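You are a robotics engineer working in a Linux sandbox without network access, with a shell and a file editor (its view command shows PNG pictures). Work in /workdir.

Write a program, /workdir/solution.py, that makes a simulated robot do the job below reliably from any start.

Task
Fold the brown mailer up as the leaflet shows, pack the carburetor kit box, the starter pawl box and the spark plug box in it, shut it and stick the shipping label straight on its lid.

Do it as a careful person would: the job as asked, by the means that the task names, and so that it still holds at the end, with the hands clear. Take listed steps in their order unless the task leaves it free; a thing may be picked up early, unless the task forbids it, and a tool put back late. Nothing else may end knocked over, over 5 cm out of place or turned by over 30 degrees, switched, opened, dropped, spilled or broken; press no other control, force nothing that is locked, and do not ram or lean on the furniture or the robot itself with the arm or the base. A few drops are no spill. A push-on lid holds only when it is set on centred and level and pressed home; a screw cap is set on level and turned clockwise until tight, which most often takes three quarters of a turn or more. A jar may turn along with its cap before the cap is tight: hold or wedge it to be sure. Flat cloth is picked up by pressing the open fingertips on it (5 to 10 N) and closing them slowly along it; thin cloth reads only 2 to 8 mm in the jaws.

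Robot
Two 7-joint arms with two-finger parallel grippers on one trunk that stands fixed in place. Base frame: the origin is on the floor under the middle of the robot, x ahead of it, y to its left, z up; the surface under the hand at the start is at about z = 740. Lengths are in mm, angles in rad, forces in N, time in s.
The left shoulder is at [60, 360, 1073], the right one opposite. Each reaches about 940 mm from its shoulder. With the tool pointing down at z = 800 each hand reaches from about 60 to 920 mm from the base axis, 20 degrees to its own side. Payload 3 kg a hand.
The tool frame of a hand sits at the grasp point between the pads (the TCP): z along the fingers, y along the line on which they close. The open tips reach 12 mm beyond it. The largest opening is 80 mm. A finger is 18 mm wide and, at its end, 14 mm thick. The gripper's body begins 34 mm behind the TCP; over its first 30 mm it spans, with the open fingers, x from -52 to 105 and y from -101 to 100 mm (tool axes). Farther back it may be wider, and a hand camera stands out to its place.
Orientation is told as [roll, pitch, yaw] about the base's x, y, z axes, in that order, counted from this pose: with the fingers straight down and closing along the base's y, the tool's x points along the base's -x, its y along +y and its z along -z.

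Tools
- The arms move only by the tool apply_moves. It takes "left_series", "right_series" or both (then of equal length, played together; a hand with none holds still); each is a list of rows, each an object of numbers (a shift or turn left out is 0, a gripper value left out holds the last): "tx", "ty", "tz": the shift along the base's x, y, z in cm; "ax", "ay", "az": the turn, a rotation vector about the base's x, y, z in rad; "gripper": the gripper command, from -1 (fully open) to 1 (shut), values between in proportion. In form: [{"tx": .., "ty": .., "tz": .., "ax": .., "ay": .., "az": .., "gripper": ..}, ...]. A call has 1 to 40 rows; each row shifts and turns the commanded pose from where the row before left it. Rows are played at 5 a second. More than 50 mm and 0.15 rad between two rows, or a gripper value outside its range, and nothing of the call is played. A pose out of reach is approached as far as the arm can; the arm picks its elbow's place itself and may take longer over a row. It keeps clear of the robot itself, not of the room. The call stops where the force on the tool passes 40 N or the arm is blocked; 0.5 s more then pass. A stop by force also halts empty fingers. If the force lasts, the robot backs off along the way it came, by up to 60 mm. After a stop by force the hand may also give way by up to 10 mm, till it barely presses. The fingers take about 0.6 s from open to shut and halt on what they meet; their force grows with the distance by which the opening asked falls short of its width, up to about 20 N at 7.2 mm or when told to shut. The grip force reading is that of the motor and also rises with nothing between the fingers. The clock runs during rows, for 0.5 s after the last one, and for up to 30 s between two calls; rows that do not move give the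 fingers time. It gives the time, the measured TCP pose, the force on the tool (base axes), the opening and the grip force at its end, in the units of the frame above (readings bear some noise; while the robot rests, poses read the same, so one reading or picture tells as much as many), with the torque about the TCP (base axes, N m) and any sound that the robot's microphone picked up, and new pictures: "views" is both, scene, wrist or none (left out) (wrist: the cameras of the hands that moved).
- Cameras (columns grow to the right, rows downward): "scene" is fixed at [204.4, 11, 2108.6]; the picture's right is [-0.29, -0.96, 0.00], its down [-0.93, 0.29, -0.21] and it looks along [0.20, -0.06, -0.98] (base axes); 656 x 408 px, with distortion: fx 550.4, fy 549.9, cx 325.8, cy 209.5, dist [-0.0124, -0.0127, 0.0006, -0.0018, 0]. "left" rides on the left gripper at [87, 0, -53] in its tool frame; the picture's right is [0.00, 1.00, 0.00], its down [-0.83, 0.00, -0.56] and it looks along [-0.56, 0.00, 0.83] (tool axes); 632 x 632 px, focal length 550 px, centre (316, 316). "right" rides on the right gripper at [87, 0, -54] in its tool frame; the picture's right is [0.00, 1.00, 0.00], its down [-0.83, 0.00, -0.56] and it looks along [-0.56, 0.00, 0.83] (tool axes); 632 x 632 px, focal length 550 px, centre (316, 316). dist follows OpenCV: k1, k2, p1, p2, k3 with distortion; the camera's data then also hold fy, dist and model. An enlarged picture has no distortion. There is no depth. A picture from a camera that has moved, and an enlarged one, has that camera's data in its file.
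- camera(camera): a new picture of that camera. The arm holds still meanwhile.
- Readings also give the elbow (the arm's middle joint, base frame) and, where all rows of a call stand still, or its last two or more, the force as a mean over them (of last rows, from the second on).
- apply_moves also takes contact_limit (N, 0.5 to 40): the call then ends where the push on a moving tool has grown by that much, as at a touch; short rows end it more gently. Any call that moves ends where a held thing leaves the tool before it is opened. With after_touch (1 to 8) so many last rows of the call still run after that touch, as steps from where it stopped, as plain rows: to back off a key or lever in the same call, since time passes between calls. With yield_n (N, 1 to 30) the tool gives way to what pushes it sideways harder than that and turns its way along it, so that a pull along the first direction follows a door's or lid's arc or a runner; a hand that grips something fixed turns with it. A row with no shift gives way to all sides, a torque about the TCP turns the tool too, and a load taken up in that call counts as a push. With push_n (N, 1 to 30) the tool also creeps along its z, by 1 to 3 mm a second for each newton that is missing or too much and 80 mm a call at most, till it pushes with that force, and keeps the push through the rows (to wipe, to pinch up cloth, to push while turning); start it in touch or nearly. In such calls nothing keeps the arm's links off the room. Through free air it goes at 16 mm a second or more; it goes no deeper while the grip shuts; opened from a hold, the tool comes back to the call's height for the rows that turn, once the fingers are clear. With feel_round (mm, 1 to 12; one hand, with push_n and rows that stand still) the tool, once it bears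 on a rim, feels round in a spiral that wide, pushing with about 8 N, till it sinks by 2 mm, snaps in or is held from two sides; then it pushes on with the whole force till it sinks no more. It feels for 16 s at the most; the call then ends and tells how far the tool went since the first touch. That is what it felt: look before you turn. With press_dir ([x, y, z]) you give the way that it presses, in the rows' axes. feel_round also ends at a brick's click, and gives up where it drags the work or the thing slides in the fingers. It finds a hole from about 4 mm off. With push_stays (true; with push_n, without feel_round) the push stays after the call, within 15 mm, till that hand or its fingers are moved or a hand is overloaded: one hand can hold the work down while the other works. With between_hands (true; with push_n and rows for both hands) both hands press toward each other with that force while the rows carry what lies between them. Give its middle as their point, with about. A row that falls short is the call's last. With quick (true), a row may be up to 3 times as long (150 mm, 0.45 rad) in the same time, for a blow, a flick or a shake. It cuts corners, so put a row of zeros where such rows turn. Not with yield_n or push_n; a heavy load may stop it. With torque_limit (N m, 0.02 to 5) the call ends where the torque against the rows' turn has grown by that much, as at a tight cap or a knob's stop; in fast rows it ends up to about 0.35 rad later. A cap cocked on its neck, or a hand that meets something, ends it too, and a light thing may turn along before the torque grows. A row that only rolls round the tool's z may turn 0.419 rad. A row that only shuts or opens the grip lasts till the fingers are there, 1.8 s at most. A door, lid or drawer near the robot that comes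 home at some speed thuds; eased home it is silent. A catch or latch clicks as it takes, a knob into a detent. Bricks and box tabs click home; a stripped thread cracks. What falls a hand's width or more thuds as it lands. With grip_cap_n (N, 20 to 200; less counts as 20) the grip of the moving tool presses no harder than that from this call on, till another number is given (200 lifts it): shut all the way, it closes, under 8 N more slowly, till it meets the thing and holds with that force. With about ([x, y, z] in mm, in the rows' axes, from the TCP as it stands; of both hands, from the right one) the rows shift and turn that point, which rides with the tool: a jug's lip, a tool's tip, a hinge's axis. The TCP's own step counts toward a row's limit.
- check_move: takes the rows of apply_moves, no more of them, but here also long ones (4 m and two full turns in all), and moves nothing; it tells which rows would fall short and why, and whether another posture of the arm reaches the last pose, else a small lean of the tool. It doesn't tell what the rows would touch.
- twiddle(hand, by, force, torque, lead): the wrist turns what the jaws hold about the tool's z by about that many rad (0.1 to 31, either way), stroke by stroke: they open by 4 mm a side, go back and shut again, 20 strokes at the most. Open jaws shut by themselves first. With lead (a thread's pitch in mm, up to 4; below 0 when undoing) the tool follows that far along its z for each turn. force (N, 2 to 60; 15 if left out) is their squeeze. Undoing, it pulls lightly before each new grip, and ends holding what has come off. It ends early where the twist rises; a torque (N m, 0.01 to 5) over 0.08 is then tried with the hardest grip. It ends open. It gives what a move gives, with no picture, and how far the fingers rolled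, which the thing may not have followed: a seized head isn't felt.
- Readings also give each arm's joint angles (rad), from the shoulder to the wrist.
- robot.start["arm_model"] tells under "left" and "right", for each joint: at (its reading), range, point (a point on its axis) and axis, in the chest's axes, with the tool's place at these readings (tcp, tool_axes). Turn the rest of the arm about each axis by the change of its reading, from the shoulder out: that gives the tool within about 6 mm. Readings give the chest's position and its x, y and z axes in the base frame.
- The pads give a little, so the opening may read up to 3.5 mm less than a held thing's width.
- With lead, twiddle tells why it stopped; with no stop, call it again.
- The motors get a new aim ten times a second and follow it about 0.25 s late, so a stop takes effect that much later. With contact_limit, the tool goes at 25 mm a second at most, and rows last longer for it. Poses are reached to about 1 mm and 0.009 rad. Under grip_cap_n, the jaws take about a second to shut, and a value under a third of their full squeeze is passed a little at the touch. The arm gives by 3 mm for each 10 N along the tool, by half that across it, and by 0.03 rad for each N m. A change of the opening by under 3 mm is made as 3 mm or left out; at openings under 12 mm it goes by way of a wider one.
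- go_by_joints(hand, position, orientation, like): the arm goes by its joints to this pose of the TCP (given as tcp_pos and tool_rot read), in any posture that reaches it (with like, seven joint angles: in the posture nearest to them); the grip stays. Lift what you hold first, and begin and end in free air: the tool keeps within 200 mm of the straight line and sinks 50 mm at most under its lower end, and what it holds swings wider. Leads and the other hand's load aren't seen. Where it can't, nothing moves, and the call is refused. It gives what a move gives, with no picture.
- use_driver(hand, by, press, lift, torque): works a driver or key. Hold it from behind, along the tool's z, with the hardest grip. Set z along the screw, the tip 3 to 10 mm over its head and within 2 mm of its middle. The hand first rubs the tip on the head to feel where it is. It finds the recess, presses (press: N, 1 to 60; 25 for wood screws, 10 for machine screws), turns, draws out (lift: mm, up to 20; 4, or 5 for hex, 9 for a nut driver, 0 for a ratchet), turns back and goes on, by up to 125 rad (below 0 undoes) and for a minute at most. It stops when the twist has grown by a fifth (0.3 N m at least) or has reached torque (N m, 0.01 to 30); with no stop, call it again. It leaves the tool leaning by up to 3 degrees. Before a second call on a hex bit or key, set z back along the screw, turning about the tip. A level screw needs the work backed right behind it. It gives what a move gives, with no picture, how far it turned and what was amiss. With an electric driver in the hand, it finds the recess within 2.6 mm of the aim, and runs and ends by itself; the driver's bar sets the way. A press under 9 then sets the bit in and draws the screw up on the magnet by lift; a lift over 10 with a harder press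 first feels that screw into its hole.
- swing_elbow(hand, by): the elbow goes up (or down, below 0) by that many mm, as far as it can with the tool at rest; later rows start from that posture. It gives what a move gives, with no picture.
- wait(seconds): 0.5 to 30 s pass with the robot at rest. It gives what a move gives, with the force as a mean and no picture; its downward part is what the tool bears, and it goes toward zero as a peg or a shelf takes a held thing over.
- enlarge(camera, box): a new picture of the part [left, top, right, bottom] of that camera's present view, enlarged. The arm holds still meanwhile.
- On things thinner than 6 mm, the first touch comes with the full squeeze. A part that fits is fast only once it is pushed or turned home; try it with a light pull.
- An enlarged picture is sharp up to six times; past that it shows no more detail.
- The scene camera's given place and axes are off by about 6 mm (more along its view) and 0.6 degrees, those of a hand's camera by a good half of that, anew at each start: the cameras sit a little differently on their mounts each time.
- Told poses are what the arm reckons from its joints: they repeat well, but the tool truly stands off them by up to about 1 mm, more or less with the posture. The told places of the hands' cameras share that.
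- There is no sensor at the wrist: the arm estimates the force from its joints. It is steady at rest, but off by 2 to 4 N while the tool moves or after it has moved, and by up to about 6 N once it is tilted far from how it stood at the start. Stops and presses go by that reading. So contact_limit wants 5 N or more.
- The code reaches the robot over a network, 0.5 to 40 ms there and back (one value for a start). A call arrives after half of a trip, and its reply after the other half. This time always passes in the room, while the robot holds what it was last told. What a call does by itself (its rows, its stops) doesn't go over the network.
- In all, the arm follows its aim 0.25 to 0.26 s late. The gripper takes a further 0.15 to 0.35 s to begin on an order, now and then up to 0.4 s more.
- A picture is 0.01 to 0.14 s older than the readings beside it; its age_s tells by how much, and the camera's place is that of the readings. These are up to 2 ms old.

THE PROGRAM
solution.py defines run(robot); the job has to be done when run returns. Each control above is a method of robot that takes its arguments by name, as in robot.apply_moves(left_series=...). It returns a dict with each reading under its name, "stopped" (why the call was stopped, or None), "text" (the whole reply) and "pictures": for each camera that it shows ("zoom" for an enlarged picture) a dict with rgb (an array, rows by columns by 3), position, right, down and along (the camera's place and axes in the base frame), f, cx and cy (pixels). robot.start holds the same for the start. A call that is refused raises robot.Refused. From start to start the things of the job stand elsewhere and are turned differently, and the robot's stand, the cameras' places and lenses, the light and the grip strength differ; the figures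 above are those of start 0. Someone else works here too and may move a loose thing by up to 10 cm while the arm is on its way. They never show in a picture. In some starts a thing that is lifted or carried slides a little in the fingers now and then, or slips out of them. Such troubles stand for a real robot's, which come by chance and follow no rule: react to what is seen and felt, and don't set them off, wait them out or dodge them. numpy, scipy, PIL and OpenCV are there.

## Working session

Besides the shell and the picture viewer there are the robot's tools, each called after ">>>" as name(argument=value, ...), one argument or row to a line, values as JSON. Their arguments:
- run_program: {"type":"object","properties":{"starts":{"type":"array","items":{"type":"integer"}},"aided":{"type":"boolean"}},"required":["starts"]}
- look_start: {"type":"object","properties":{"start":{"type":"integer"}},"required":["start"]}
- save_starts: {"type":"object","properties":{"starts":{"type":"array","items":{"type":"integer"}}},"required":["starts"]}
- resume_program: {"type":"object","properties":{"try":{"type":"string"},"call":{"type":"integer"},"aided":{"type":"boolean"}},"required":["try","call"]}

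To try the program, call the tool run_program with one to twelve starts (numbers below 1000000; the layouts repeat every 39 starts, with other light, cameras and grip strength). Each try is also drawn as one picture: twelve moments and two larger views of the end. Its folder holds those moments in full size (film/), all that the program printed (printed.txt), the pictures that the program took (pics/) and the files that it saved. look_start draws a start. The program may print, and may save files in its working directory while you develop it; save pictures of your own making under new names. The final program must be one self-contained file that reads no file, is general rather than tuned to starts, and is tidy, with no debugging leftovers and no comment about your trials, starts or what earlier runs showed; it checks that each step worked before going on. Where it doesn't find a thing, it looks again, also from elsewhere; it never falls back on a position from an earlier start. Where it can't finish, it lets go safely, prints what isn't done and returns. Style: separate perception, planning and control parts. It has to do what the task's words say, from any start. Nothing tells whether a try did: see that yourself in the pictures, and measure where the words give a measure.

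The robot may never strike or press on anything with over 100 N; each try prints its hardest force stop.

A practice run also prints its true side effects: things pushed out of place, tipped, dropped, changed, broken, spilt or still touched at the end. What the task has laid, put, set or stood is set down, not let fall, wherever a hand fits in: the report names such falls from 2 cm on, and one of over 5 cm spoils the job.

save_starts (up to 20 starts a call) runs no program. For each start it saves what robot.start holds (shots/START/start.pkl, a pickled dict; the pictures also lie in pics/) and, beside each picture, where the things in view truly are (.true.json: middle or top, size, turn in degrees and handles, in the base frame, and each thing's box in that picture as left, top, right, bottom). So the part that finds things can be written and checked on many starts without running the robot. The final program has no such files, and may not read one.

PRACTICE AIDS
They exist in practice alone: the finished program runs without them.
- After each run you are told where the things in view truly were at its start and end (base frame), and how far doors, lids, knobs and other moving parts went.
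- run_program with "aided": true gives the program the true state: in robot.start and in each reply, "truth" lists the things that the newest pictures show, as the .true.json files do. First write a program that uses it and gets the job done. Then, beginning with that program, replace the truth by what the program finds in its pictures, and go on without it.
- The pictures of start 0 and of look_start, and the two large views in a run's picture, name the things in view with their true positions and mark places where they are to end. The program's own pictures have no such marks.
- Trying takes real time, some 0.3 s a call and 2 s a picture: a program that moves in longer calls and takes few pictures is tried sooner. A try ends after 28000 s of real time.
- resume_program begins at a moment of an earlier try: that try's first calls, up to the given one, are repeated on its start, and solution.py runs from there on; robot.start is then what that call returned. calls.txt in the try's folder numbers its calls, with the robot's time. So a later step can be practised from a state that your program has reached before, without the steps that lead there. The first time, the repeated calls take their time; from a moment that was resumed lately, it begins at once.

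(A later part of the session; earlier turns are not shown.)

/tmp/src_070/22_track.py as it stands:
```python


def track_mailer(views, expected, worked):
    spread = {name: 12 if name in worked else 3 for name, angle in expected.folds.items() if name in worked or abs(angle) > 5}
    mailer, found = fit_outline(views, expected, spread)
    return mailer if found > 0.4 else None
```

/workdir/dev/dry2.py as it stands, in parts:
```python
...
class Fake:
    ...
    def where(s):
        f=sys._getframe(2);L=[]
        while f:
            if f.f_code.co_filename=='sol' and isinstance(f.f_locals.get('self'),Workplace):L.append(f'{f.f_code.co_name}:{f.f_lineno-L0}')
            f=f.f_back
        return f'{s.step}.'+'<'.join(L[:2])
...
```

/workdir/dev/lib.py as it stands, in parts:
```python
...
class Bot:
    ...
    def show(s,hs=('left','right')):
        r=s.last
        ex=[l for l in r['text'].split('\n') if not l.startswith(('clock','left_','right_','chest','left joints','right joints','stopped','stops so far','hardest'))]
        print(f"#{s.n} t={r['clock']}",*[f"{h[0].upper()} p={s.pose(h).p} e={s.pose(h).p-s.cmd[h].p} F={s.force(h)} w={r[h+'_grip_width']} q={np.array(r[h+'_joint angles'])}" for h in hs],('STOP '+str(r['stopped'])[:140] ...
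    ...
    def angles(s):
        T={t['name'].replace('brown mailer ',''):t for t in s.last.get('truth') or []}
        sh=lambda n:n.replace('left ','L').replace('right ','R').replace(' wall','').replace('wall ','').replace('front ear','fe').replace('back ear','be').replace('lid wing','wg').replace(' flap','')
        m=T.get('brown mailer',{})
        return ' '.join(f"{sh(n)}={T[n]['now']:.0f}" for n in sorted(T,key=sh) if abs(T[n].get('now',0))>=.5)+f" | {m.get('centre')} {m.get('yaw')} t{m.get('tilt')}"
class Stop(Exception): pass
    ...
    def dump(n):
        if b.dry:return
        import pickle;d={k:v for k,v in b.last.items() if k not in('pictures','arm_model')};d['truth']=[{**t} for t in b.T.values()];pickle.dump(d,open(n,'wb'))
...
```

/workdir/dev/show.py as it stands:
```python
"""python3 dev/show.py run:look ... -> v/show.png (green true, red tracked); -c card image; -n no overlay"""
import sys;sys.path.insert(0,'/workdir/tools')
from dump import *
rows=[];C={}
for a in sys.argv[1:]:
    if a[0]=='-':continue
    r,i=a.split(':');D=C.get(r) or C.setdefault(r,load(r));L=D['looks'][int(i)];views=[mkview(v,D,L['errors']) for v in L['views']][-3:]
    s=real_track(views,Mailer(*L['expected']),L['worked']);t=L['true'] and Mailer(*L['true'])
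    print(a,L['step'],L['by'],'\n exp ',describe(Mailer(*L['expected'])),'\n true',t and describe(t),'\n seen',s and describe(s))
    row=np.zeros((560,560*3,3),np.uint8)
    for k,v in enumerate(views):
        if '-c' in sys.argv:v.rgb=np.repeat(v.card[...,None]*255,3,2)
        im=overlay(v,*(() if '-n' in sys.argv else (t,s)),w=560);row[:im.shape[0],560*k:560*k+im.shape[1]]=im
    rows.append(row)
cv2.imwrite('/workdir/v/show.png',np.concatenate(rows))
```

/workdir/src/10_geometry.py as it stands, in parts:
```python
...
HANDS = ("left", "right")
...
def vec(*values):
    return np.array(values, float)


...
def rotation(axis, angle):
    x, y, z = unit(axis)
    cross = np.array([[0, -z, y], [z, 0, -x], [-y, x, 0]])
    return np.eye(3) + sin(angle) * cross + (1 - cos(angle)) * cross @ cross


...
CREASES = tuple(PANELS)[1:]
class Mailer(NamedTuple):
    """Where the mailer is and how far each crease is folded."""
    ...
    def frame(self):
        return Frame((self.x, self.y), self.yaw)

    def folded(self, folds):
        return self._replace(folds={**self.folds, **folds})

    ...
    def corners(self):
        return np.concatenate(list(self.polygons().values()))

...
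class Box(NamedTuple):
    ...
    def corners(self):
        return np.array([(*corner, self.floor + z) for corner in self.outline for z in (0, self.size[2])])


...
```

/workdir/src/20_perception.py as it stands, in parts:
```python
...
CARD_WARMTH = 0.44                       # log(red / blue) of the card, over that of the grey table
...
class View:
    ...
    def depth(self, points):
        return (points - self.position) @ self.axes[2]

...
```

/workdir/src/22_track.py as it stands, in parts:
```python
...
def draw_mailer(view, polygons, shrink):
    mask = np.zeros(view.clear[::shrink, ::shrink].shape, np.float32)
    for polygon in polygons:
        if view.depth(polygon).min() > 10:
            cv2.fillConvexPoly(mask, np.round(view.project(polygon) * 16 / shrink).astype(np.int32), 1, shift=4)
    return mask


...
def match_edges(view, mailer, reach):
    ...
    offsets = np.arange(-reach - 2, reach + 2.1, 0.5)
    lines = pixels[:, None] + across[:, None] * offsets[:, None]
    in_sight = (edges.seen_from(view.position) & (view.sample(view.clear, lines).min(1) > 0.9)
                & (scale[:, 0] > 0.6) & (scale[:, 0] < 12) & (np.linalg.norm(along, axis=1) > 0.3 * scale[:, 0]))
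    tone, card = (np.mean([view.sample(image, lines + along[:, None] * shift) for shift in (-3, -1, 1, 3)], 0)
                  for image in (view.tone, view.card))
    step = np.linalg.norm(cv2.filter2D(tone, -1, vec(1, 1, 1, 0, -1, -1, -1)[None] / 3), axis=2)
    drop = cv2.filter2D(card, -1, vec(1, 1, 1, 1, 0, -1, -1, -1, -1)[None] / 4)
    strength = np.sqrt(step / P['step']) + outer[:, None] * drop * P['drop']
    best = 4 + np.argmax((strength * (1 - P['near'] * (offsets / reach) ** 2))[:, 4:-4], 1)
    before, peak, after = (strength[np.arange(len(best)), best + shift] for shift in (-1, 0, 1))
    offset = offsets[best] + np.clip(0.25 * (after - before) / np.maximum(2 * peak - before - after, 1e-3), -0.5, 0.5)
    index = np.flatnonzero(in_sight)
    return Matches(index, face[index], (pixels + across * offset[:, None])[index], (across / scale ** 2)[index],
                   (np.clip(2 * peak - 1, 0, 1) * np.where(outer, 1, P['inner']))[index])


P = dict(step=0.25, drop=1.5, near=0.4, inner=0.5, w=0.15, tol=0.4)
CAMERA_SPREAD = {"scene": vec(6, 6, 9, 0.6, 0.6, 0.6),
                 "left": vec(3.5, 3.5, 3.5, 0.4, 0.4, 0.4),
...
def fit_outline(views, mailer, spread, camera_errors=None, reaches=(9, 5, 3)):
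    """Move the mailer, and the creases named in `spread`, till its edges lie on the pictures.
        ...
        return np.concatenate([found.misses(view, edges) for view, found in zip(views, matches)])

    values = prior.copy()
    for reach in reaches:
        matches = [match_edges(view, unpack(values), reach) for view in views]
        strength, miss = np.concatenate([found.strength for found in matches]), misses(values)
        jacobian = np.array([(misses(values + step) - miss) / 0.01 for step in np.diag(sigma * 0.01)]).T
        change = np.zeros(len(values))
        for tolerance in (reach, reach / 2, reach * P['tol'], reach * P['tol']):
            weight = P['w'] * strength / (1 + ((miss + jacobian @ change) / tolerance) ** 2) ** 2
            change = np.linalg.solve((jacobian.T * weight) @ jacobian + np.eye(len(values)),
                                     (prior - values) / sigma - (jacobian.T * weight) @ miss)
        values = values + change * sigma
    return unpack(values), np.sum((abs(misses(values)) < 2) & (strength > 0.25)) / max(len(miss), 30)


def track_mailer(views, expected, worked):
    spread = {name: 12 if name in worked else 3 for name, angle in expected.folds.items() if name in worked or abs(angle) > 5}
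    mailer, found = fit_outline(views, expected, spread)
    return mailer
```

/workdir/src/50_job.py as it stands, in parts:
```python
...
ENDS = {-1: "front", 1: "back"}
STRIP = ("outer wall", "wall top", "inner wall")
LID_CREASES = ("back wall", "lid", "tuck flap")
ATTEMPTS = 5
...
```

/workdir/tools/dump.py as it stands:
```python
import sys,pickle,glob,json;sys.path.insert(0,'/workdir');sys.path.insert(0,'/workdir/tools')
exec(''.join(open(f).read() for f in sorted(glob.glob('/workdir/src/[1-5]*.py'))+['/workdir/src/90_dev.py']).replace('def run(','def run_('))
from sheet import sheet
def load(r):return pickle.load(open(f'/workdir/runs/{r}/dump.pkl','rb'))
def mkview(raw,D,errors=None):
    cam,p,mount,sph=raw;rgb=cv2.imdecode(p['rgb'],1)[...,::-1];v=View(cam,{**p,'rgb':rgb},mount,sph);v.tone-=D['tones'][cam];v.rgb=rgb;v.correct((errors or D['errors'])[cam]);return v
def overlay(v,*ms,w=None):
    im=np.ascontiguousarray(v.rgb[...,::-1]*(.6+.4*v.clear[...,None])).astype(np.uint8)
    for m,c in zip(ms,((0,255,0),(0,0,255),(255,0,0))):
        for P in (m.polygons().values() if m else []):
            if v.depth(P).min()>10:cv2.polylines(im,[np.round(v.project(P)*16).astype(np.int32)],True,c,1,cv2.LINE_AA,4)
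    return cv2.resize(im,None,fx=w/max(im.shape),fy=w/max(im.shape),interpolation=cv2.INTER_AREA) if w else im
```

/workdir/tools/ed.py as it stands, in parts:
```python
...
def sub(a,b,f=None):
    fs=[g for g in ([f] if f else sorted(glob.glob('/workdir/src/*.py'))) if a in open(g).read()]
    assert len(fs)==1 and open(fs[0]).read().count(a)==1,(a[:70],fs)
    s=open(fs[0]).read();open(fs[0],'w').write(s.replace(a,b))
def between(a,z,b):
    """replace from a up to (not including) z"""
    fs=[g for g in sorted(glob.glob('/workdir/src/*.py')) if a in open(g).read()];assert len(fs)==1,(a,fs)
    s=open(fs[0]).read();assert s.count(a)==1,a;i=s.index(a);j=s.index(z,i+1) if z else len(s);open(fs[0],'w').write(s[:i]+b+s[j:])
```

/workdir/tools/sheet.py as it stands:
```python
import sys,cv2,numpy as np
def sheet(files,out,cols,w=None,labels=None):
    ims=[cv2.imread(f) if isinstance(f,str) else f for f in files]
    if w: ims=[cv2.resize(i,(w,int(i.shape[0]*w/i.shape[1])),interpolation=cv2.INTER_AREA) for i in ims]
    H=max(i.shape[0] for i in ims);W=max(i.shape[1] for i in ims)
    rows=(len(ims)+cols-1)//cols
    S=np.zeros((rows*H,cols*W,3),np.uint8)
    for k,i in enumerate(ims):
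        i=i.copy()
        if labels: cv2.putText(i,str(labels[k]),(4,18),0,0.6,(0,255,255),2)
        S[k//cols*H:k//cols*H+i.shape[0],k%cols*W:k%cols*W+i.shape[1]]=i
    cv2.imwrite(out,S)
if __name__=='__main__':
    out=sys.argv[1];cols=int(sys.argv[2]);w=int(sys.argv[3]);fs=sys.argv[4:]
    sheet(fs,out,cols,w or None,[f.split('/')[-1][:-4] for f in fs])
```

```bash
cd /workdir; cat tools/ed.py; python3 - <<'E'
import re
s=open('src/22_track.py').read()
s=s.replace("np.sqrt(step / P['step']) + outer[:, None] * drop * P['drop']","np.sqrt(step / 0.22) + 3 * outer[:, None] * drop")
s=s.replace("P['near'] *","0.4 *").replace("np.where(outer, 1, P['inner'])","np.where(outer, 1, 0.8)")
s=s.replace("P = dict(step=0.25, drop=1.5, near=0.4, inner=0.5, w=0.15, tol=0.4)\n","")
s=s.replace("(reach, reach / 2, reach * P['tol'], reach * P['tol'])","reach * vec(1, 0.5, 0.4, 0.4)").replace("P['w']","0.05")
s=s[:s.index('def track_mailer')]+'''class Silhouettes:
    """Rates a mailer by the lit card that it covers in some views, less the grey that it covers, in square cm."""

    SHRINK = 4

    def __init__(self, views, middle):
        self.views, self.maps = views, []
        for view in views:
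            warmth, brightness = (view.tone[..., 0] - view.tone[..., 2]) / CARD_WARMTH, view.tone[..., 1]
            evidence = ((abs(warmth - 1.03) < 0.3) & (brightness > -0.75)).astype(np.float32) - (abs(warmth) < 0.5)
            cell = self.SHRINK * max(view.depth(middle), 200) / view.focal[0] / 10
            self.maps.append(cv2.blur(evidence * view.clear, (self.SHRINK,) * 2)[::self.SHRINK, ::self.SHRINK] * cell ** 2)

    def score(self, mailer):
        polygons = mailer.polygons().values()
        return sum(np.vdot(draw_mailer(view, polygons, self.SHRINK), evidence)
                   for view, evidence in zip(self.views, self.maps))

    def best_place(self, mailer):
        """The mailer, moved step by step to where it fits best."""
        best = self.score(mailer)
        for step in (40, 20, 10, 5, 2.5):
            for _ in range(8):
                middle = mailer.corners.mean(0)
                moves = [Mailer(*(middle + shift + rotation(Z, turn) @ (mailer.frame.origin - middle))[:2],
                                mailer.yaw + turn, mailer.folds)
                         for way in (step, -step) for shift, turn in ((way * X, 0), (way * Y, 0), (0, way / 2.5))]
                scores = [self.score(move) for move in moves]
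                if max(scores) <= best:
                    break
                best, mailer = max(scores), moves[np.argmax(scores)]
        return mailer

    def best_folds(self, mailer, expected, creases):
        """The mailer with these creases as they fit best; it takes some evidence to leave the expected angles."""
        def merit(folds):
            return self.score(mailer.folded(folds)) - sum(
                2 * np.sqrt(abs(angle - expected.folds[crease]) / 10) for crease, angle in folds.items())

        for group in hinged_groups(creases):
            first, rest = group[0], group[1:]
            options = [{first: angle, **dict.fromkeys(rest, further)}
                       for angle in range(-30 * (first == "lid"), 111, 10) for further in range(0, 91, 15)[:7 if rest else 1]]
            mailer = mailer.folded(max([{crease: expected.folds[crease] for crease in group}, *options], key=merit))
        return mailer


def track_mailer(views, expected, worked):
    """The mailer as the views show it, or None; the `worked` creases may be far from their expected angles."""
    spread = {name: 12 if name in worked else 3
              for name, angle in expected.folds.items() if name in worked or abs(angle) > 5}
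    silhouettes = Silhouettes(views, expected.frame.origin)
    near = fit_outline(views, expected, spread)
    return near[0]
'''
open('src/22_track.py','w').write(s)
E
cat > /tmp/reg.py <<'E'
import sys;sys.path.insert(0,'/workdir/tools')
from dump import *
import multiprocessing as mp
cv2.setNumThreads(1)
def one(r):
    D=load(r.split('/')[-1]);out=[]
    for i,L in enumerate(D['looks']):
        if not L['true']:continue
        views=[mkview(v,D,L['errors']) for v in L['views']];true=Mailer(*L['true']);exp=Mailer(*L['expected']);t=time.time()
        S=Silhouettes(views,exp.frame.origin);b=S.best_place(exp);t=time.time()-t
        m,f=fit_outline(views,exp,{name: 12 if name in L['worked'] else 3 for name, angle in exp.folds.items() if name in L['worked'] or abs(angle) > 5})
        out.append((L['step'],L['by'],r[-2:],i,vec(*exp[:3])-true[:3],vec(*b[:3])-true[:3],vec(*m[:3])-true[:3],*(round(S.score(x)) for x in(true,m,b)),round(f,2),round(t,1)))
    return out
R=sorted((x for o in mp.Pool(2).map(one,sorted(glob.glob('runs/070*')),1) for x in o),key=lambda x:x[:4])
pickle.dump(R,open('/tmp/reg.pkl','wb'))
for x in R:
    if abs(x[6]).max()>2.5 or abs(x[5]).max()>5 or x[9]-x[8]>5 or x[10]<0.55:print(*x)
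print(len(R))
E
time OMP_NUM_THREADS=1 python3 /tmp/reg.py
```

```text
import glob
def sub(a,b,f=None):
    fs=[g for g in ([f] if f else sorted(glob.glob('/workdir/src/*.py'))) if a in open(g).read()]
    assert len(fs)==1 and open(fs[0]).read().count(a)==1,(a[:70],fs)
    s=open(fs[0]).read();open(fs[0],'w').write(s.replace(a,b))
def between(a,z,b):
    """replace from a up to (not including) z"""
    fs=[g for g in sorted(glob.glob('/workdir/src/*.py')) if a in open(g).read()];assert len(fs)==1,(a,fs)
    s=open(fs[0]).read();assert s.count(a)==1,a;i=s.index(a);j=s.index(z,i+1) if z else len(s);open(fs[0],'w').write(s[:i]+b+s[j:])
1 look 19 1 [ -4.9 -23.1  23.4] [-2.  -0.  -0.6] [ -5.9 -24.5  24. ] 2229 1599 2233 0.06 0.1
1 look 25 1 [-32.4  -5.5  20.9] [-1.8 -0.7  0.9] [-30.7   0.7  20.9] 1920 1494 1916 0.1 0.1
1 look 25 3 [ -4.9 -13.9  19.2] [ 1.4  2.6 -0.8] [ -0.7 -16.   18.8] 2302 1842 2296 0.12 0.1
1 look 34 1 [ -2.   19.5 -21.2] [ 2.6 -4.1  0.8] [ -1.4  21.  -19.5] 2225 1809 2229 0.1 0.1
1 look_again 34 3 [  4.9 -13.1  13.1] [1.3 0.7 0.1] [ 1.3 -4.1 10.9] 3590 2917 3606 0.17 0.1
2 confirm 14 4 [ 0.4  0.2 -0. ] [ 0.4  5.2 -0. ] [-0.6  0.   0.1] 997 998 1001 0.96 0.0
2 look 19 5 [ 0.9 -1.1  0. ] [-1.6  5.1 -1. ] [-0.2  1.  -0.2] 2180 2181 2191 0.81 0.1
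2 look 25 7 [ 1.3 -1.2  0. ] [-1.2  1.3  0. ] [ 0.9  0.4 -0.2] 2347 2337 2349 0.89 0.1
2 look 34 7 [ 1.3 -1.1 -0. ] [-1.2 -1.1 -0. ] [1.2 0.3 0.2] 2298 2287 2308 0.68 0.1
3 confirm 20 4 [ 0.   0.5 -0. ] [-2.5 -2.  -0. ] [-0.8 -1.3  0.3] 1536 1548 1559 0.92 0.1
3 confirm 25 8 [0.  0.4 0. ] [0.  2.9 0. ] [ 0.7  0.7 -0.1] 1613 1607 1616 0.89 0.1
3 confirm 27 6 [-0.   0.2 -0. ] [-0.  -2.3 -0. ] [ 1.   0.  -0.1] 1697 1692 1698 0.93 0.1
3 confirm 34 8 [-0.   0.5  0. ] [-2.5 -2.   0. ] [ 0.   1.5 -0.1] 1597 1592 1608 0.64 0.1
3 look 19 7 [0.7 0.3 0.6] [-1.8  5.2 -1.4] [-0.7  0.8 -0.2] 1438 1446 1447 0.79 0.1
3 look 19 8 [ 0.7 -1.   0.5] [ 0.7  7.4 -0.5] [ 0.4  0.8 -0.4] 57 58 65 0.89 0.1
3 look 20 6 [-0.4 -1.   0.5] [-0.3  9.9 -0.5] [-1.8 -2.   0.4] 433 431 445 0.78 0.1
3 look 24 5 [1.7 0.8 0.6] [-0.8 -0.5 -0.4] [ 0.8 -0.4  0.1] 1381 1373 1379 0.87 0.1
3 look 34 9 [1.3 0.7 0.6] [-1.2 -4.3  0.6] [0.9 0.7 0. ] 1443 1432 1455 0.64 0.1
4 look_again 19 9 [24.7 -5.7 -1.6] [4.7 7.4 0.4] [17.6  0.9  0. ] 2774 2700 2813 0.19 0.1
4 look_again 25 11 [20.3 -7.4 -9.2] [3.5 3.2 0.8] [18.7 -1.6 -8.2] 3197 2688 3214 0.19 0.1
4 look_again 34 11 [ 18.6 -17.4  -8.1] [ 4.   0.1 -0.1] [ 14.8 -10.8  -6.4] 3185 2697 3201 0.17 0.1
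4 look_again t7 9 [ 13.7 -24.7  -2.3] [ 3.7 -0.   0.7] [ 3.2 -8.4 -0.9] 3194 3128 3206 0.33 0.2
6 look 24 13 [-1.7 -1.  -0.7] [0.9 3.2 0.3] [0.3 0.5 0.5] 1394 1409 1419 0.81 0.1
8 confirm t2 18 [ 0.3  0.5 -0. ] [ 0.3  0.5 -0. ] [-0.3 -0.2 -0.1] 1027 1028 1034 0.93 0.0
8 look 20 17 [-2.3  1.5  1. ] [ 2.7 -3.5  1. ] [-1.6 -1.  -0. ] 1113 1118 1124 0.86 0.1
9 confirm 23 25 [ 0.3 -0.  -0. ] [21.4  7.9 -6. ] [-0.3 -2.5 -0.3] 957 751 820 0.68 0.1
9 confirm 23 27 [ 0.3 -0.  -0. ] [32.8  5.  -0. ] [-0.2 -0.7 -0.3] 767 531 617 0.73 0.1
9 confirm t2 24 [-0.3  0.  -0. ] [29.7 -5.  -0. ] [ 0.3 -1.4  0.2] 710 567 628 0.74 0.1
9 look 23 23 [ 0.   0.4 -0.6] [ 5.   5.4 -0.6] [ 0.9 -0.1 -0.1] 694 706 705 0.82 0.1
9 look 23 26 [-1.   0.3  0.6] [ 9.6  2.3 -3.4] [-0.   0.  -0.2] 1179 1194 1232 0.58 0.1
9 look 23 28 [-0.3  0.7  0.5] [30.   6.6 -1.5] [ 0.1 -1.4 -0.5] 669 418 514 0.71 0.1
9 look t2 22 [-2.7  1.2  0.5] [ 2.3 -3.8  0.5] [ 0.2 -0.4  0.6] 678 678 685 0.87 0.1
9 look t2 25 [-0.3  0.2  0.5] [17.9 -3.  -3.5] [ 0.  -2.3  0.1] 707 560 597 0.69 0.1
9 look t2 26 [ 0.3  0.5 -0. ] [10.5  1.4 -2. ] [ 0.1 -1.5 -0. ] 652 634 632 0.66 0.1
9 look_again 23 24 [ 0.  29.  -1.6] [30.9  0.1 -9.6] [ 1.3 30.8 -0.1] 1789 1298 1694 0.37 0.1
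9 look_again t2 23 [ 0.  26.7 -1. ] [12.7 -4.9 -3. ] [ 1.3 19.4  0.3] 2041 1691 2005 0.42 0.2
10 confirm 14 24 [-0.3  0.5 -0. ] [-0.3  3.  -0. ] [-1.5  0.2 -0. ] 908 907 914 0.84 0.1
10 look 20 24 [ 1.3 -0.3 -0.5] [-8.7 -0.9  0.5] [-0.8 -0.3  0. ] 634 699 655 0.82 0.1
10 look_again 24 24 [3.3 0.5 0.5] [5.6 2.5 1.5] [0.3 0.1 0.1] 1386 945 968 0.66 0.1
11 confirm 14 29 [0.3 0.5 0.1] [-2.2  5.5  0.1] [-1.3  1.7  0.4] 346 349 323 0.76 0.1
11 confirm 20 25 [ 0.3 -0.2 -0. ] [-7.2 -0.2 -0. ] [-0.7 -0.9  0.1] 460 458 413 0.85 0.1
11 look 14 30 [0.3 0.5 0.1] [-2.2  5.5  0.1] [-1.3  1.7  0. ] 384 386 365 0.84 0.1
11 look 20 26 [1.8 1.5 0.6] [-5.6  2.1 -0.4] [-0.9  0.2  0.1] 625 623 573 0.9 0.1
11 look 27 26 [ 12. -18.  -0.] [-3.  2. -0.] [ 6.4 -7.7 -0.7] 573 478 573 0.36 0.1
11 look 27 28 [0.3 0.5 0. ] [-2.2  6.6 -2. ] [ 0.4  1.1 -0.1] 361 362 356 0.82 0.1
15 confirm 20 35 [ 0.4 -0.2 -0. ] [ 0.4 -0.2 -0. ] [-0.3 -0.9  0.1] 391 383 391 0.87 0.0
15 look 14 38 [-1.   0.3 -0. ] [-1.   2.8 -0. ] [-0.4  0.3 -0.1] 397 397 403 0.86 0.1
16 confirm 20 38 [-0.7  0.3 -0. ] [21.8  0.3 -0. ] [-1.1  0.4  0.1] 264 266 276 0.79 0.1
16 look 14 41 [-0.3 -0.8 -0.5] [-19.9  14.8   9.5] [-0.9  0.  -0.7] 259 260 280 0.94 0.1
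16 look 20 39 [-0.7  0.3 -0. ] [-10.7  -0.1   1. ] [-0.2  0.8 -0.1] 125 125 106 0.88 0.1
16 look 27 39 [ 0.3 -0.8 -0.5] [-21.6  14.   11.5] [ 0.8 -0.3 -0.5] 163 161 170 0.83 0.1
17 look 14 42 [ 28.3 -30.4 -14.5] [ 0.7 -2.4 -1.5] [ 19.8 -31.5 -12.3] 562 410 522 0.19 0.1
17 look_again 20 40 [ 8.7 21.   4.5] [-18.6   2.2  14.5] [ 4.  13.9  2.9] 503 190 227 0.41 0.2
17 look_again 27 40 [  8.6 -20.1  -2.4] [-16.1   1.8   5.6] [  8.2 -12.6  -2.8] 353 57 184 0.29 0.2
269
real	0m29.703s
user	0m56.282s
sys	0m0.413s
```

```bash
cd /workdir; python3 - <<'E'
import sys;sys.path.insert(0,'tools')
from ed import *
between('    def best_folds','','''    def best_folds(self, mailer, expected, worked):
        """The mailer folded as it fits best; it takes evidence to leave an expected angle, less so for a worked one."""
        def merit(folds):
            return self.score(mailer.folded(folds)) - sum(
                (PW if crease in worked else PU) * np.sqrt(abs(angle - expected.folds[crease]) / 10)
                for crease, angle in folds.items())

        for group, options in FOLD_OPTIONS:
            choices = [[expected.folds[crease] for crease in group], *options]
            mailer = mailer.folded(max((dict(zip(group, angles)) for angles in choices), key=merit))
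        return mailer

PW,PU=3,10
STRIP = ("outer wall", "wall top", "inner wall")
ANGLES = range(0, 101, 10)
FOLD_OPTIONS = [(("back wall", "lid"), list(itertools.product(ANGLES, range(-40, 91, 10)))),
                *[([f"{hand} {part}" for part in STRIP],
                   [(outer, curl, curl) for outer in ANGLES for curl in range(0, 91, 15)]) for hand in HANDS],
                *[([crease], [[angle] for angle in ANGLES]) for crease in CREASES
                  if crease.endswith(("front wall", "ear", "wing", "flap"))]]


def track_mailer(views, expected, worked):
    """The mailer as the views show it, or None; the `worked` creases may be far from their expected angles."""
    def fitted(guess, *reaches):
        spread = {crease: 12 if crease in worked or angle != expected.folds[crease] else 3
                  for crease, angle in guess.folds.items() if crease in worked or abs(angle) > 5}
        return fit_outline(views, guess, spread, reaches=(*reaches, 9, 5, 3))

    silhouettes = Silhouettes(views, expected.frame.origin)
    mailer, found = fitted(silhouettes.best_folds(expected, expected, worked))
    if found < 0.6:
        moved = silhouettes.best_place(expected)
        refolded = silhouettes.best_place(silhouettes.best_folds(moved, expected, worked))
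        guesses = (expected, moved, silhouettes.best_folds(refolded, expected, worked))
        mailer, found = max((mailer, found), *(fitted(guess, 18) for guess in guesses), key=lambda fit: fit[1])
    global LAST
    LAST=found
    return mailer if found > 0.45 else None
''')
sub('STRIP = ("outer wall", "wall top", "inner wall")\nLID_CREASES','LID_CREASES','src/50_job.py')
E
time OMP_NUM_THREADS=1 python3 dev/trk.py 070 all
```

```text
1 look 43 lost 0 mean [0.2 0.  0. ] max [1.9 2.9 0.5] Louter:0..29 3.6s
      070_start23 1 [-0.3  0.3 -0. ] {'Louter': (29, 0)}
      070_start32 1 [-0.8  2.9 -0.1] {}
1 look_again 2 lost 0 mean [0.9 0.6 0.3] max [1.9 0.9 0.5]  3.2s
2 confirm 11 lost 0 mean [ 0.1 -0.1  0.1] max [1.2 1.8 0.4]  1.1s
2 look 11 lost 0 mean [ 0.5  0.2 -0. ] max [1.4 1.7 0.3] Rfe:4..8 Lfe:4..8 1.1s
3 confirm 13 lost 0 mean [0.2 0.5 0. ] max [1.  1.5 0.3] front:-1..14 1.1s
      070_start32 9 [0.5 0.9 0.3] {'front': (14, 72)}
3 look 23 lost 0 mean [ 0.1  0.1 -0. ] max [2.2 1.8 0.4] lid:-3..40 1.1s
      070_start19 8 [ 0.6  0.8 -0.3] {'lid': (40, 1)}
3 look_again 2 lost 0 mean [0.1 0.4 0.1] max [0.1 0.6 0.2]  1.4s
4 look 6 lost 0 mean [-0.  -0.3  0.1] max [0.9 1.2 0.5] tuck:-3..-3 1.1s
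4 look_again 4 lost 0 mean [ 0.4  0.3 -0. ] max [1.2 0.9 0.3]  5.1s
5 confirm 10 lost 0 mean [-0.3 -0.1 -0. ] max [1.3 1.3 0.4]  1.1s
5 look 10 lost 0 mean [ 0.1 -0.   0.1] max [1.2 1.  0.4]  1.3s
6 confirm 6 lost 0 mean [-0.5 -0.   0.1] max [1.1 1.2 0.8]  1.2s
6 look 6 lost 0 mean [0.  0.3 0.1] max [1.6 1.1 0.7]  1.2s
7 confirm 6 lost 0 mean [ 0.2 -0.4  0.1] max [1.2 1.3 0.5]  1.2s
7 look 6 lost 0 mean [-0.1 -0.5 -0. ] max [1.3 1.4 0.3] Lbe:-3..1 1.1s
8 confirm 6 lost 0 mean [-0.3 -0.2 -0.1] max [1.1 0.9 0.4]  1.1s
8 look 6 lost 0 mean [-0.6 -0.3 -0. ] max [2.  0.9 0.2] back:-3..1 Lfe:-3..2 1.0s
9 confirm 9 lost 0 mean [-0.3 -0.  -0. ] max [1.7 0.6 0.3]  1.0s
9 look 21 lost 0 mean [-0.1 -0.   0. ] max [1.7 1.4 0.6] back:-3..0 Rbe:-3..2 Ltop:-44..9 Linner:-57..1 Lbe:-2..3 Louter:-7..21 1.2s
      070_start2 26 [-0.1 -0.4  0.2] {'Louter': (18, 51), 'Ltop': (-30, 45), 'Linner': (-37, 52)}
      070_start23 29 [ 0.9  1.2 -0.3] {'Louter': (21, 50), 'Ltop': (-44, 45), 'Linner': (-57, 58)}
9 look_again 2 lost 0 mean [ 1.  12.8  0.1] max [ 1.1 26.5  0.3] Rbe:3..3 Ltop:-45..-14 Linner:-58..-27 lid:-4..-4 tuck:12..12 4.4s
      070_start2 23 [ 0.9 -0.8  0.3] {'Linner': (-27, 52)}
      070_start23 24 [ 1.1 26.5 -0.2] {'Ltop': (-45, 45), 'Linner': (-58, 58)}
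10 confirm 5 lost 0 mean [-0.9  0.   0.2] max [1.8 0.4 0.6]  1.0s
10 look 8 lost 0 mean [-0.1  0.5  0. ] max [1.1 1.2 0.4] Rtop:0..7 Rinner:-4..0 Rbe:-4..-4 lid:3..3 1.0s
10 look_again 1 lost 0 mean [0.4 0.1 0.1] max [0.4 0.1 0.1] Rtop:-5..-5 Rinner:7..7 1.4s
11 confirm 6 lost 0 mean [-0.4  0.4 -0.1] max [1.2 1.8 0.3] back:-4..2 lid:-6..5 Rbe:-4..0 Rinner:-4..0 tuck:1..9 0.8s
11 look 6 lost 0 mean [-0.4  0.7  0. ] max [1.2 1.5 0.2] lid:-10..5 tuck:-4..10 Rbe:-4..0 back:-4..6 Louter:1..3 2.6s
      070_start20 26 [-0.5 -0.3  0.1] {'lid': (-10, -25)}
12 confirm 3 lost 0 mean [-0.1  0.4 -0.1] max [1.3 1.2 0.1]  0.7s
12 look 3 lost 0 mean [-0.4  0.4 -0.1] max [1.3 1.2 0.1]  0.7s
13 confirm 3 lost 0 mean [-0.   0.5 -0.1] max [1.1 1.4 0.2]  0.8s
13 look 3 lost 0 mean [-0.5  0.8 -0. ] max [1.1 1.4 0.1]  1.0s
14 confirm 3 lost 0 mean [-0.2  0.2  0. ] max [0.7 0.8 0.1] lid:-3..0 1.0s
14 look 3 lost 0 mean [-0.4  0.2 -0.1] max [0.9 1.  0.4] Lwg:3..5 1.1s
15 confirm 3 lost 0 mean [-0.  -0.4 -0.2] max [0.7 0.9 0.5] lid:-3..0 1.0s
15 look 3 lost 0 mean [ 0.2  0.2 -0. ] max [1.  0.7 0.2]  1.0s
16 confirm 6 lost 0 mean [-0.3  0.2  0. ] max [0.9 0.5 0.2] lid:-5..1 1.0s
16 look 3 lost 0 mean [ 0.5  0.3 -0.4] max [1.2 0.6 0.6] back:1..3 lid:-6..3 Lwg:-48..1 1.0s
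      070_start14 41 [-0.1  0.6 -0.6] {'Lwg': (-48, 87)}
17 confirm 3 lost 0 mean [-0.5  0.2 -0. ] max [1.6 0.5 0.3] Lwg:-14..0 1.0s
17 look 1 lost 0 mean [-1.1  0.1  0.2] max [1.1 0.1 0.2] Rwg:117..117 Louter:4..4 2.7s
      070_start14 42 [-1.1  0.1  0.2] {'Rwg': (117, -30)}
17 look_again 3 lost 0 mean [-0.3  0.3  0.1] max [1.7 0.7 0.1] tuck:-77..-1 Rwg:0..43 Ltop:-3..0 Lwg:0..41 5.2s
      070_start20 40 [-0.4 -0.1 -0.1] {'tuck': (-77, 83), 'Lwg': (41, 46)}
      070_start27 40 [1.3 0.7 0.1] {'tuck': (-16, 82), 'Rwg': (43, 44)}
real	2m34.126s
user	4m53.752s
sys	0m0.645s
```

```bash
cd /workdir; OMP_NUM_THREADS=1 python3 dev/show.py 070_start23:1 070_start19:8 070_start14:41
```

```text
070_start23:1 1 look 
 exp  403.0 0.0 -90.0  
 true 405.0 16.8 -94.0  
 seen 404.7 17.1 -94.0 Louter=29
070_start19:8 3 look 
 exp  474.3 4.7 -90.6 front=85 back=44 Rfe=-7 Lfe=-7 
 true 473.7 5.7 -91.1 front=83 back=42 Rfe=-7 Lfe=-7 
 seen 474.3 6.5 -91.4 front=85 back=42 lid=41 Rfe=-7 Lfe=-7
070_start14:41 16 look 
 exp  439.0 -41.3 -90.0 front=89 back=89 lid=-33 tuck=65 Rfe=90 Rbe=90 Router=90 Rtop=86 Rinner=93 Rwg=87 Lfe=90 Lbe=90 Louter=90 Ltop=80 Linner=100 Lwg=87 
 true 439.3 -40.5 -89.5 front=90 back=90 lid=-29 tuck=62 Rfe=90 Rbe=90 Router=90 Rtop=86 Rinner=93 Rwg=87 Lfe=90 Lbe=90 Louter=90 Ltop=79 Linner=100 Lwg=87 
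 seen 439.2 -39.9 -90.1 front=90 back=94 lid=-35 tuck=64 Rfe=90 Rbe=90 Router=90 Rtop=86 Rinner=93 Rwg=87 Lfe=90 Lbe=90 Louter=90 Ltop=80 Linner=100 Lwg=39
```

View /workdir/v/show.png

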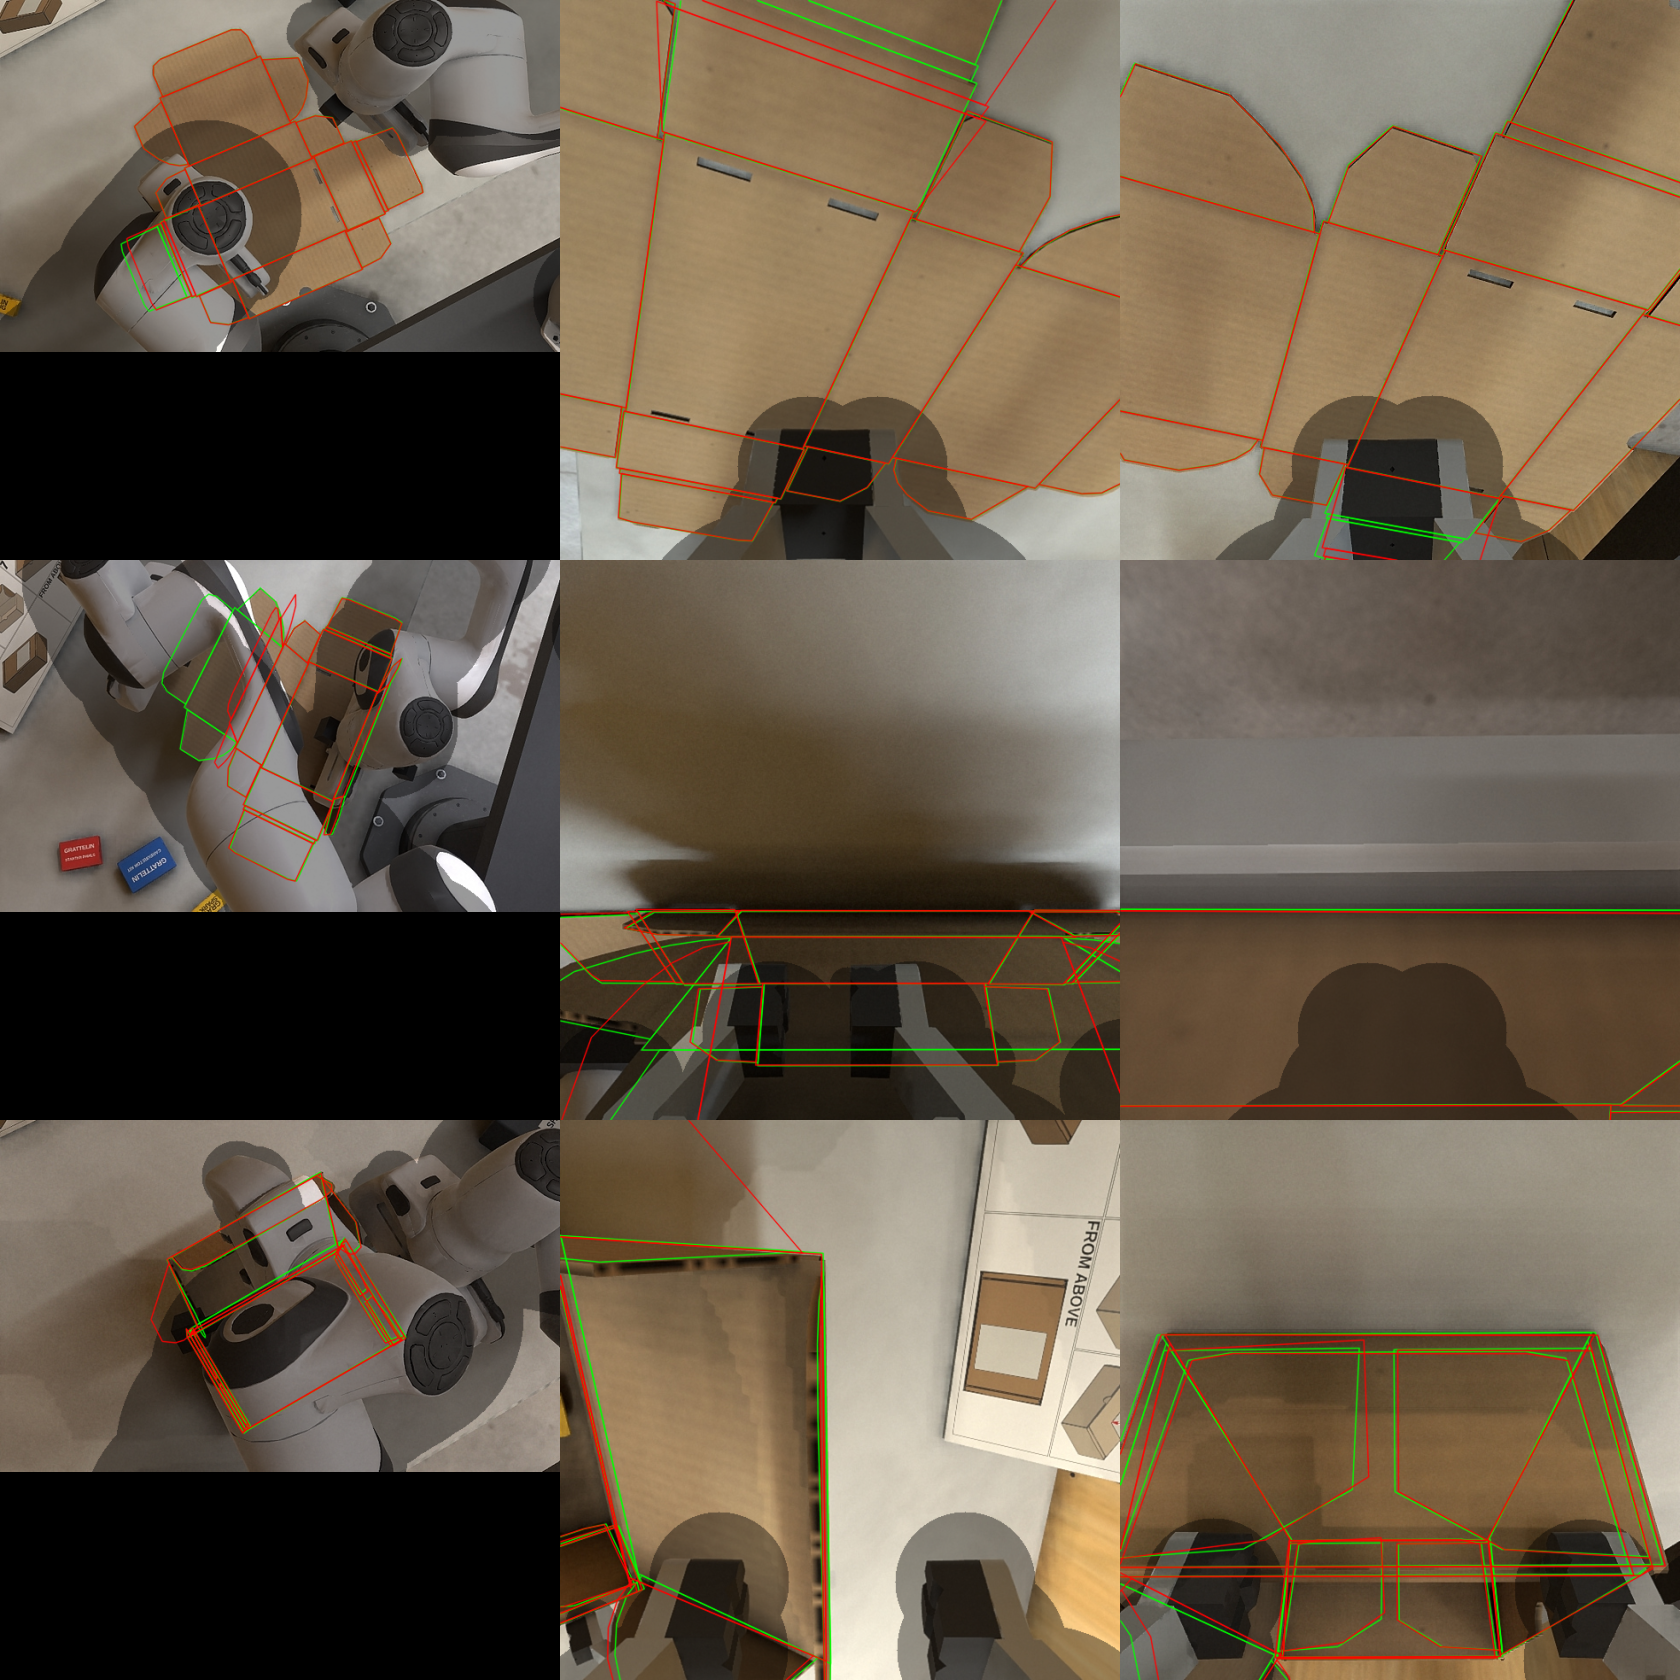

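```bash
cd /workdir; OMP_NUM_THREADS=1 python3 dev/show.py 070_start2:26 070_start23:24 070_start20:40 && python3 -c "
import cv2;im=cv2.imread('/workdir/v/show.png');cv2.imwrite('/workdir/v/show.png',cv2.resize(im,None,fx=.75,fy=.75,interpolation=cv2.INTER_AREA))"
```

```text
070_start2:26 9 look 
 exp  448.3 -42.5 -91.1 front=85 back=91 lid=-22 Rfe=89 Rbe=86 Lfe=89 Lbe=87 Louter=39 Ltop=2 Linner=2 
 true 448.0 -43.0 -91.1 front=85 back=91 lid=-22 Rfe=89 Rbe=89 Lfe=89 Lbe=85 Louter=51 Ltop=45 Linner=52 
 seen 447.9 -43.4 -90.9 front=86 back=81 lid=-26 Rfe=90 Rbe=87 Lfe=89 Lbe=87 Louter=69 Ltop=15 Linner=15
070_start23:24 9 look_again 
 exp  398.0 0.0 -93.4 front=85 back=91 lid=-22 Rfe=89 Rbe=90 Lfe=89 Lbe=88 Louter=40 
 true 398.0 -29.0 -91.8 front=85 back=91 lid=-26 Rfe=89 Rbe=87 Lfe=89 Lbe=88 Louter=40 Ltop=45 Linner=58 
 seen 398.8 -28.3 -92.3 front=85 back=78 lid=-28 Rfe=90 Rbe=89 Lfe=89 Lbe=88 Louter=69
070_start20:40 17 look_again 
 exp  439.7 98.0 -90.6 front=90 back=90 lid=-27 tuck=62 Rfe=90 Rbe=90 Router=90 Rtop=83 Rinner=96 Rwg=87 Lfe=90 Lbe=90 Louter=90 Ltop=80 Linner=99 Lwg=87 
 true 431.0 77.0 -95.1 front=90 back=90 tuck=83 Rfe=90 Rbe=90 Router=90 Rtop=83 Rinner=96 Rwg=86 Lfe=90 Lbe=90 Louter=90 Ltop=83 Linner=99 Lwg=46 
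 seen 430.6 76.8 -95.3 front=91 back=90 lid=-2 tuck=63 Rfe=89 Rbe=90 Router=90 Rtop=84 Rinner=98 Rwg=87 Lfe=89 Lbe=90 Louter=91 Ltop=80 Linner=99 Lwg=87
```

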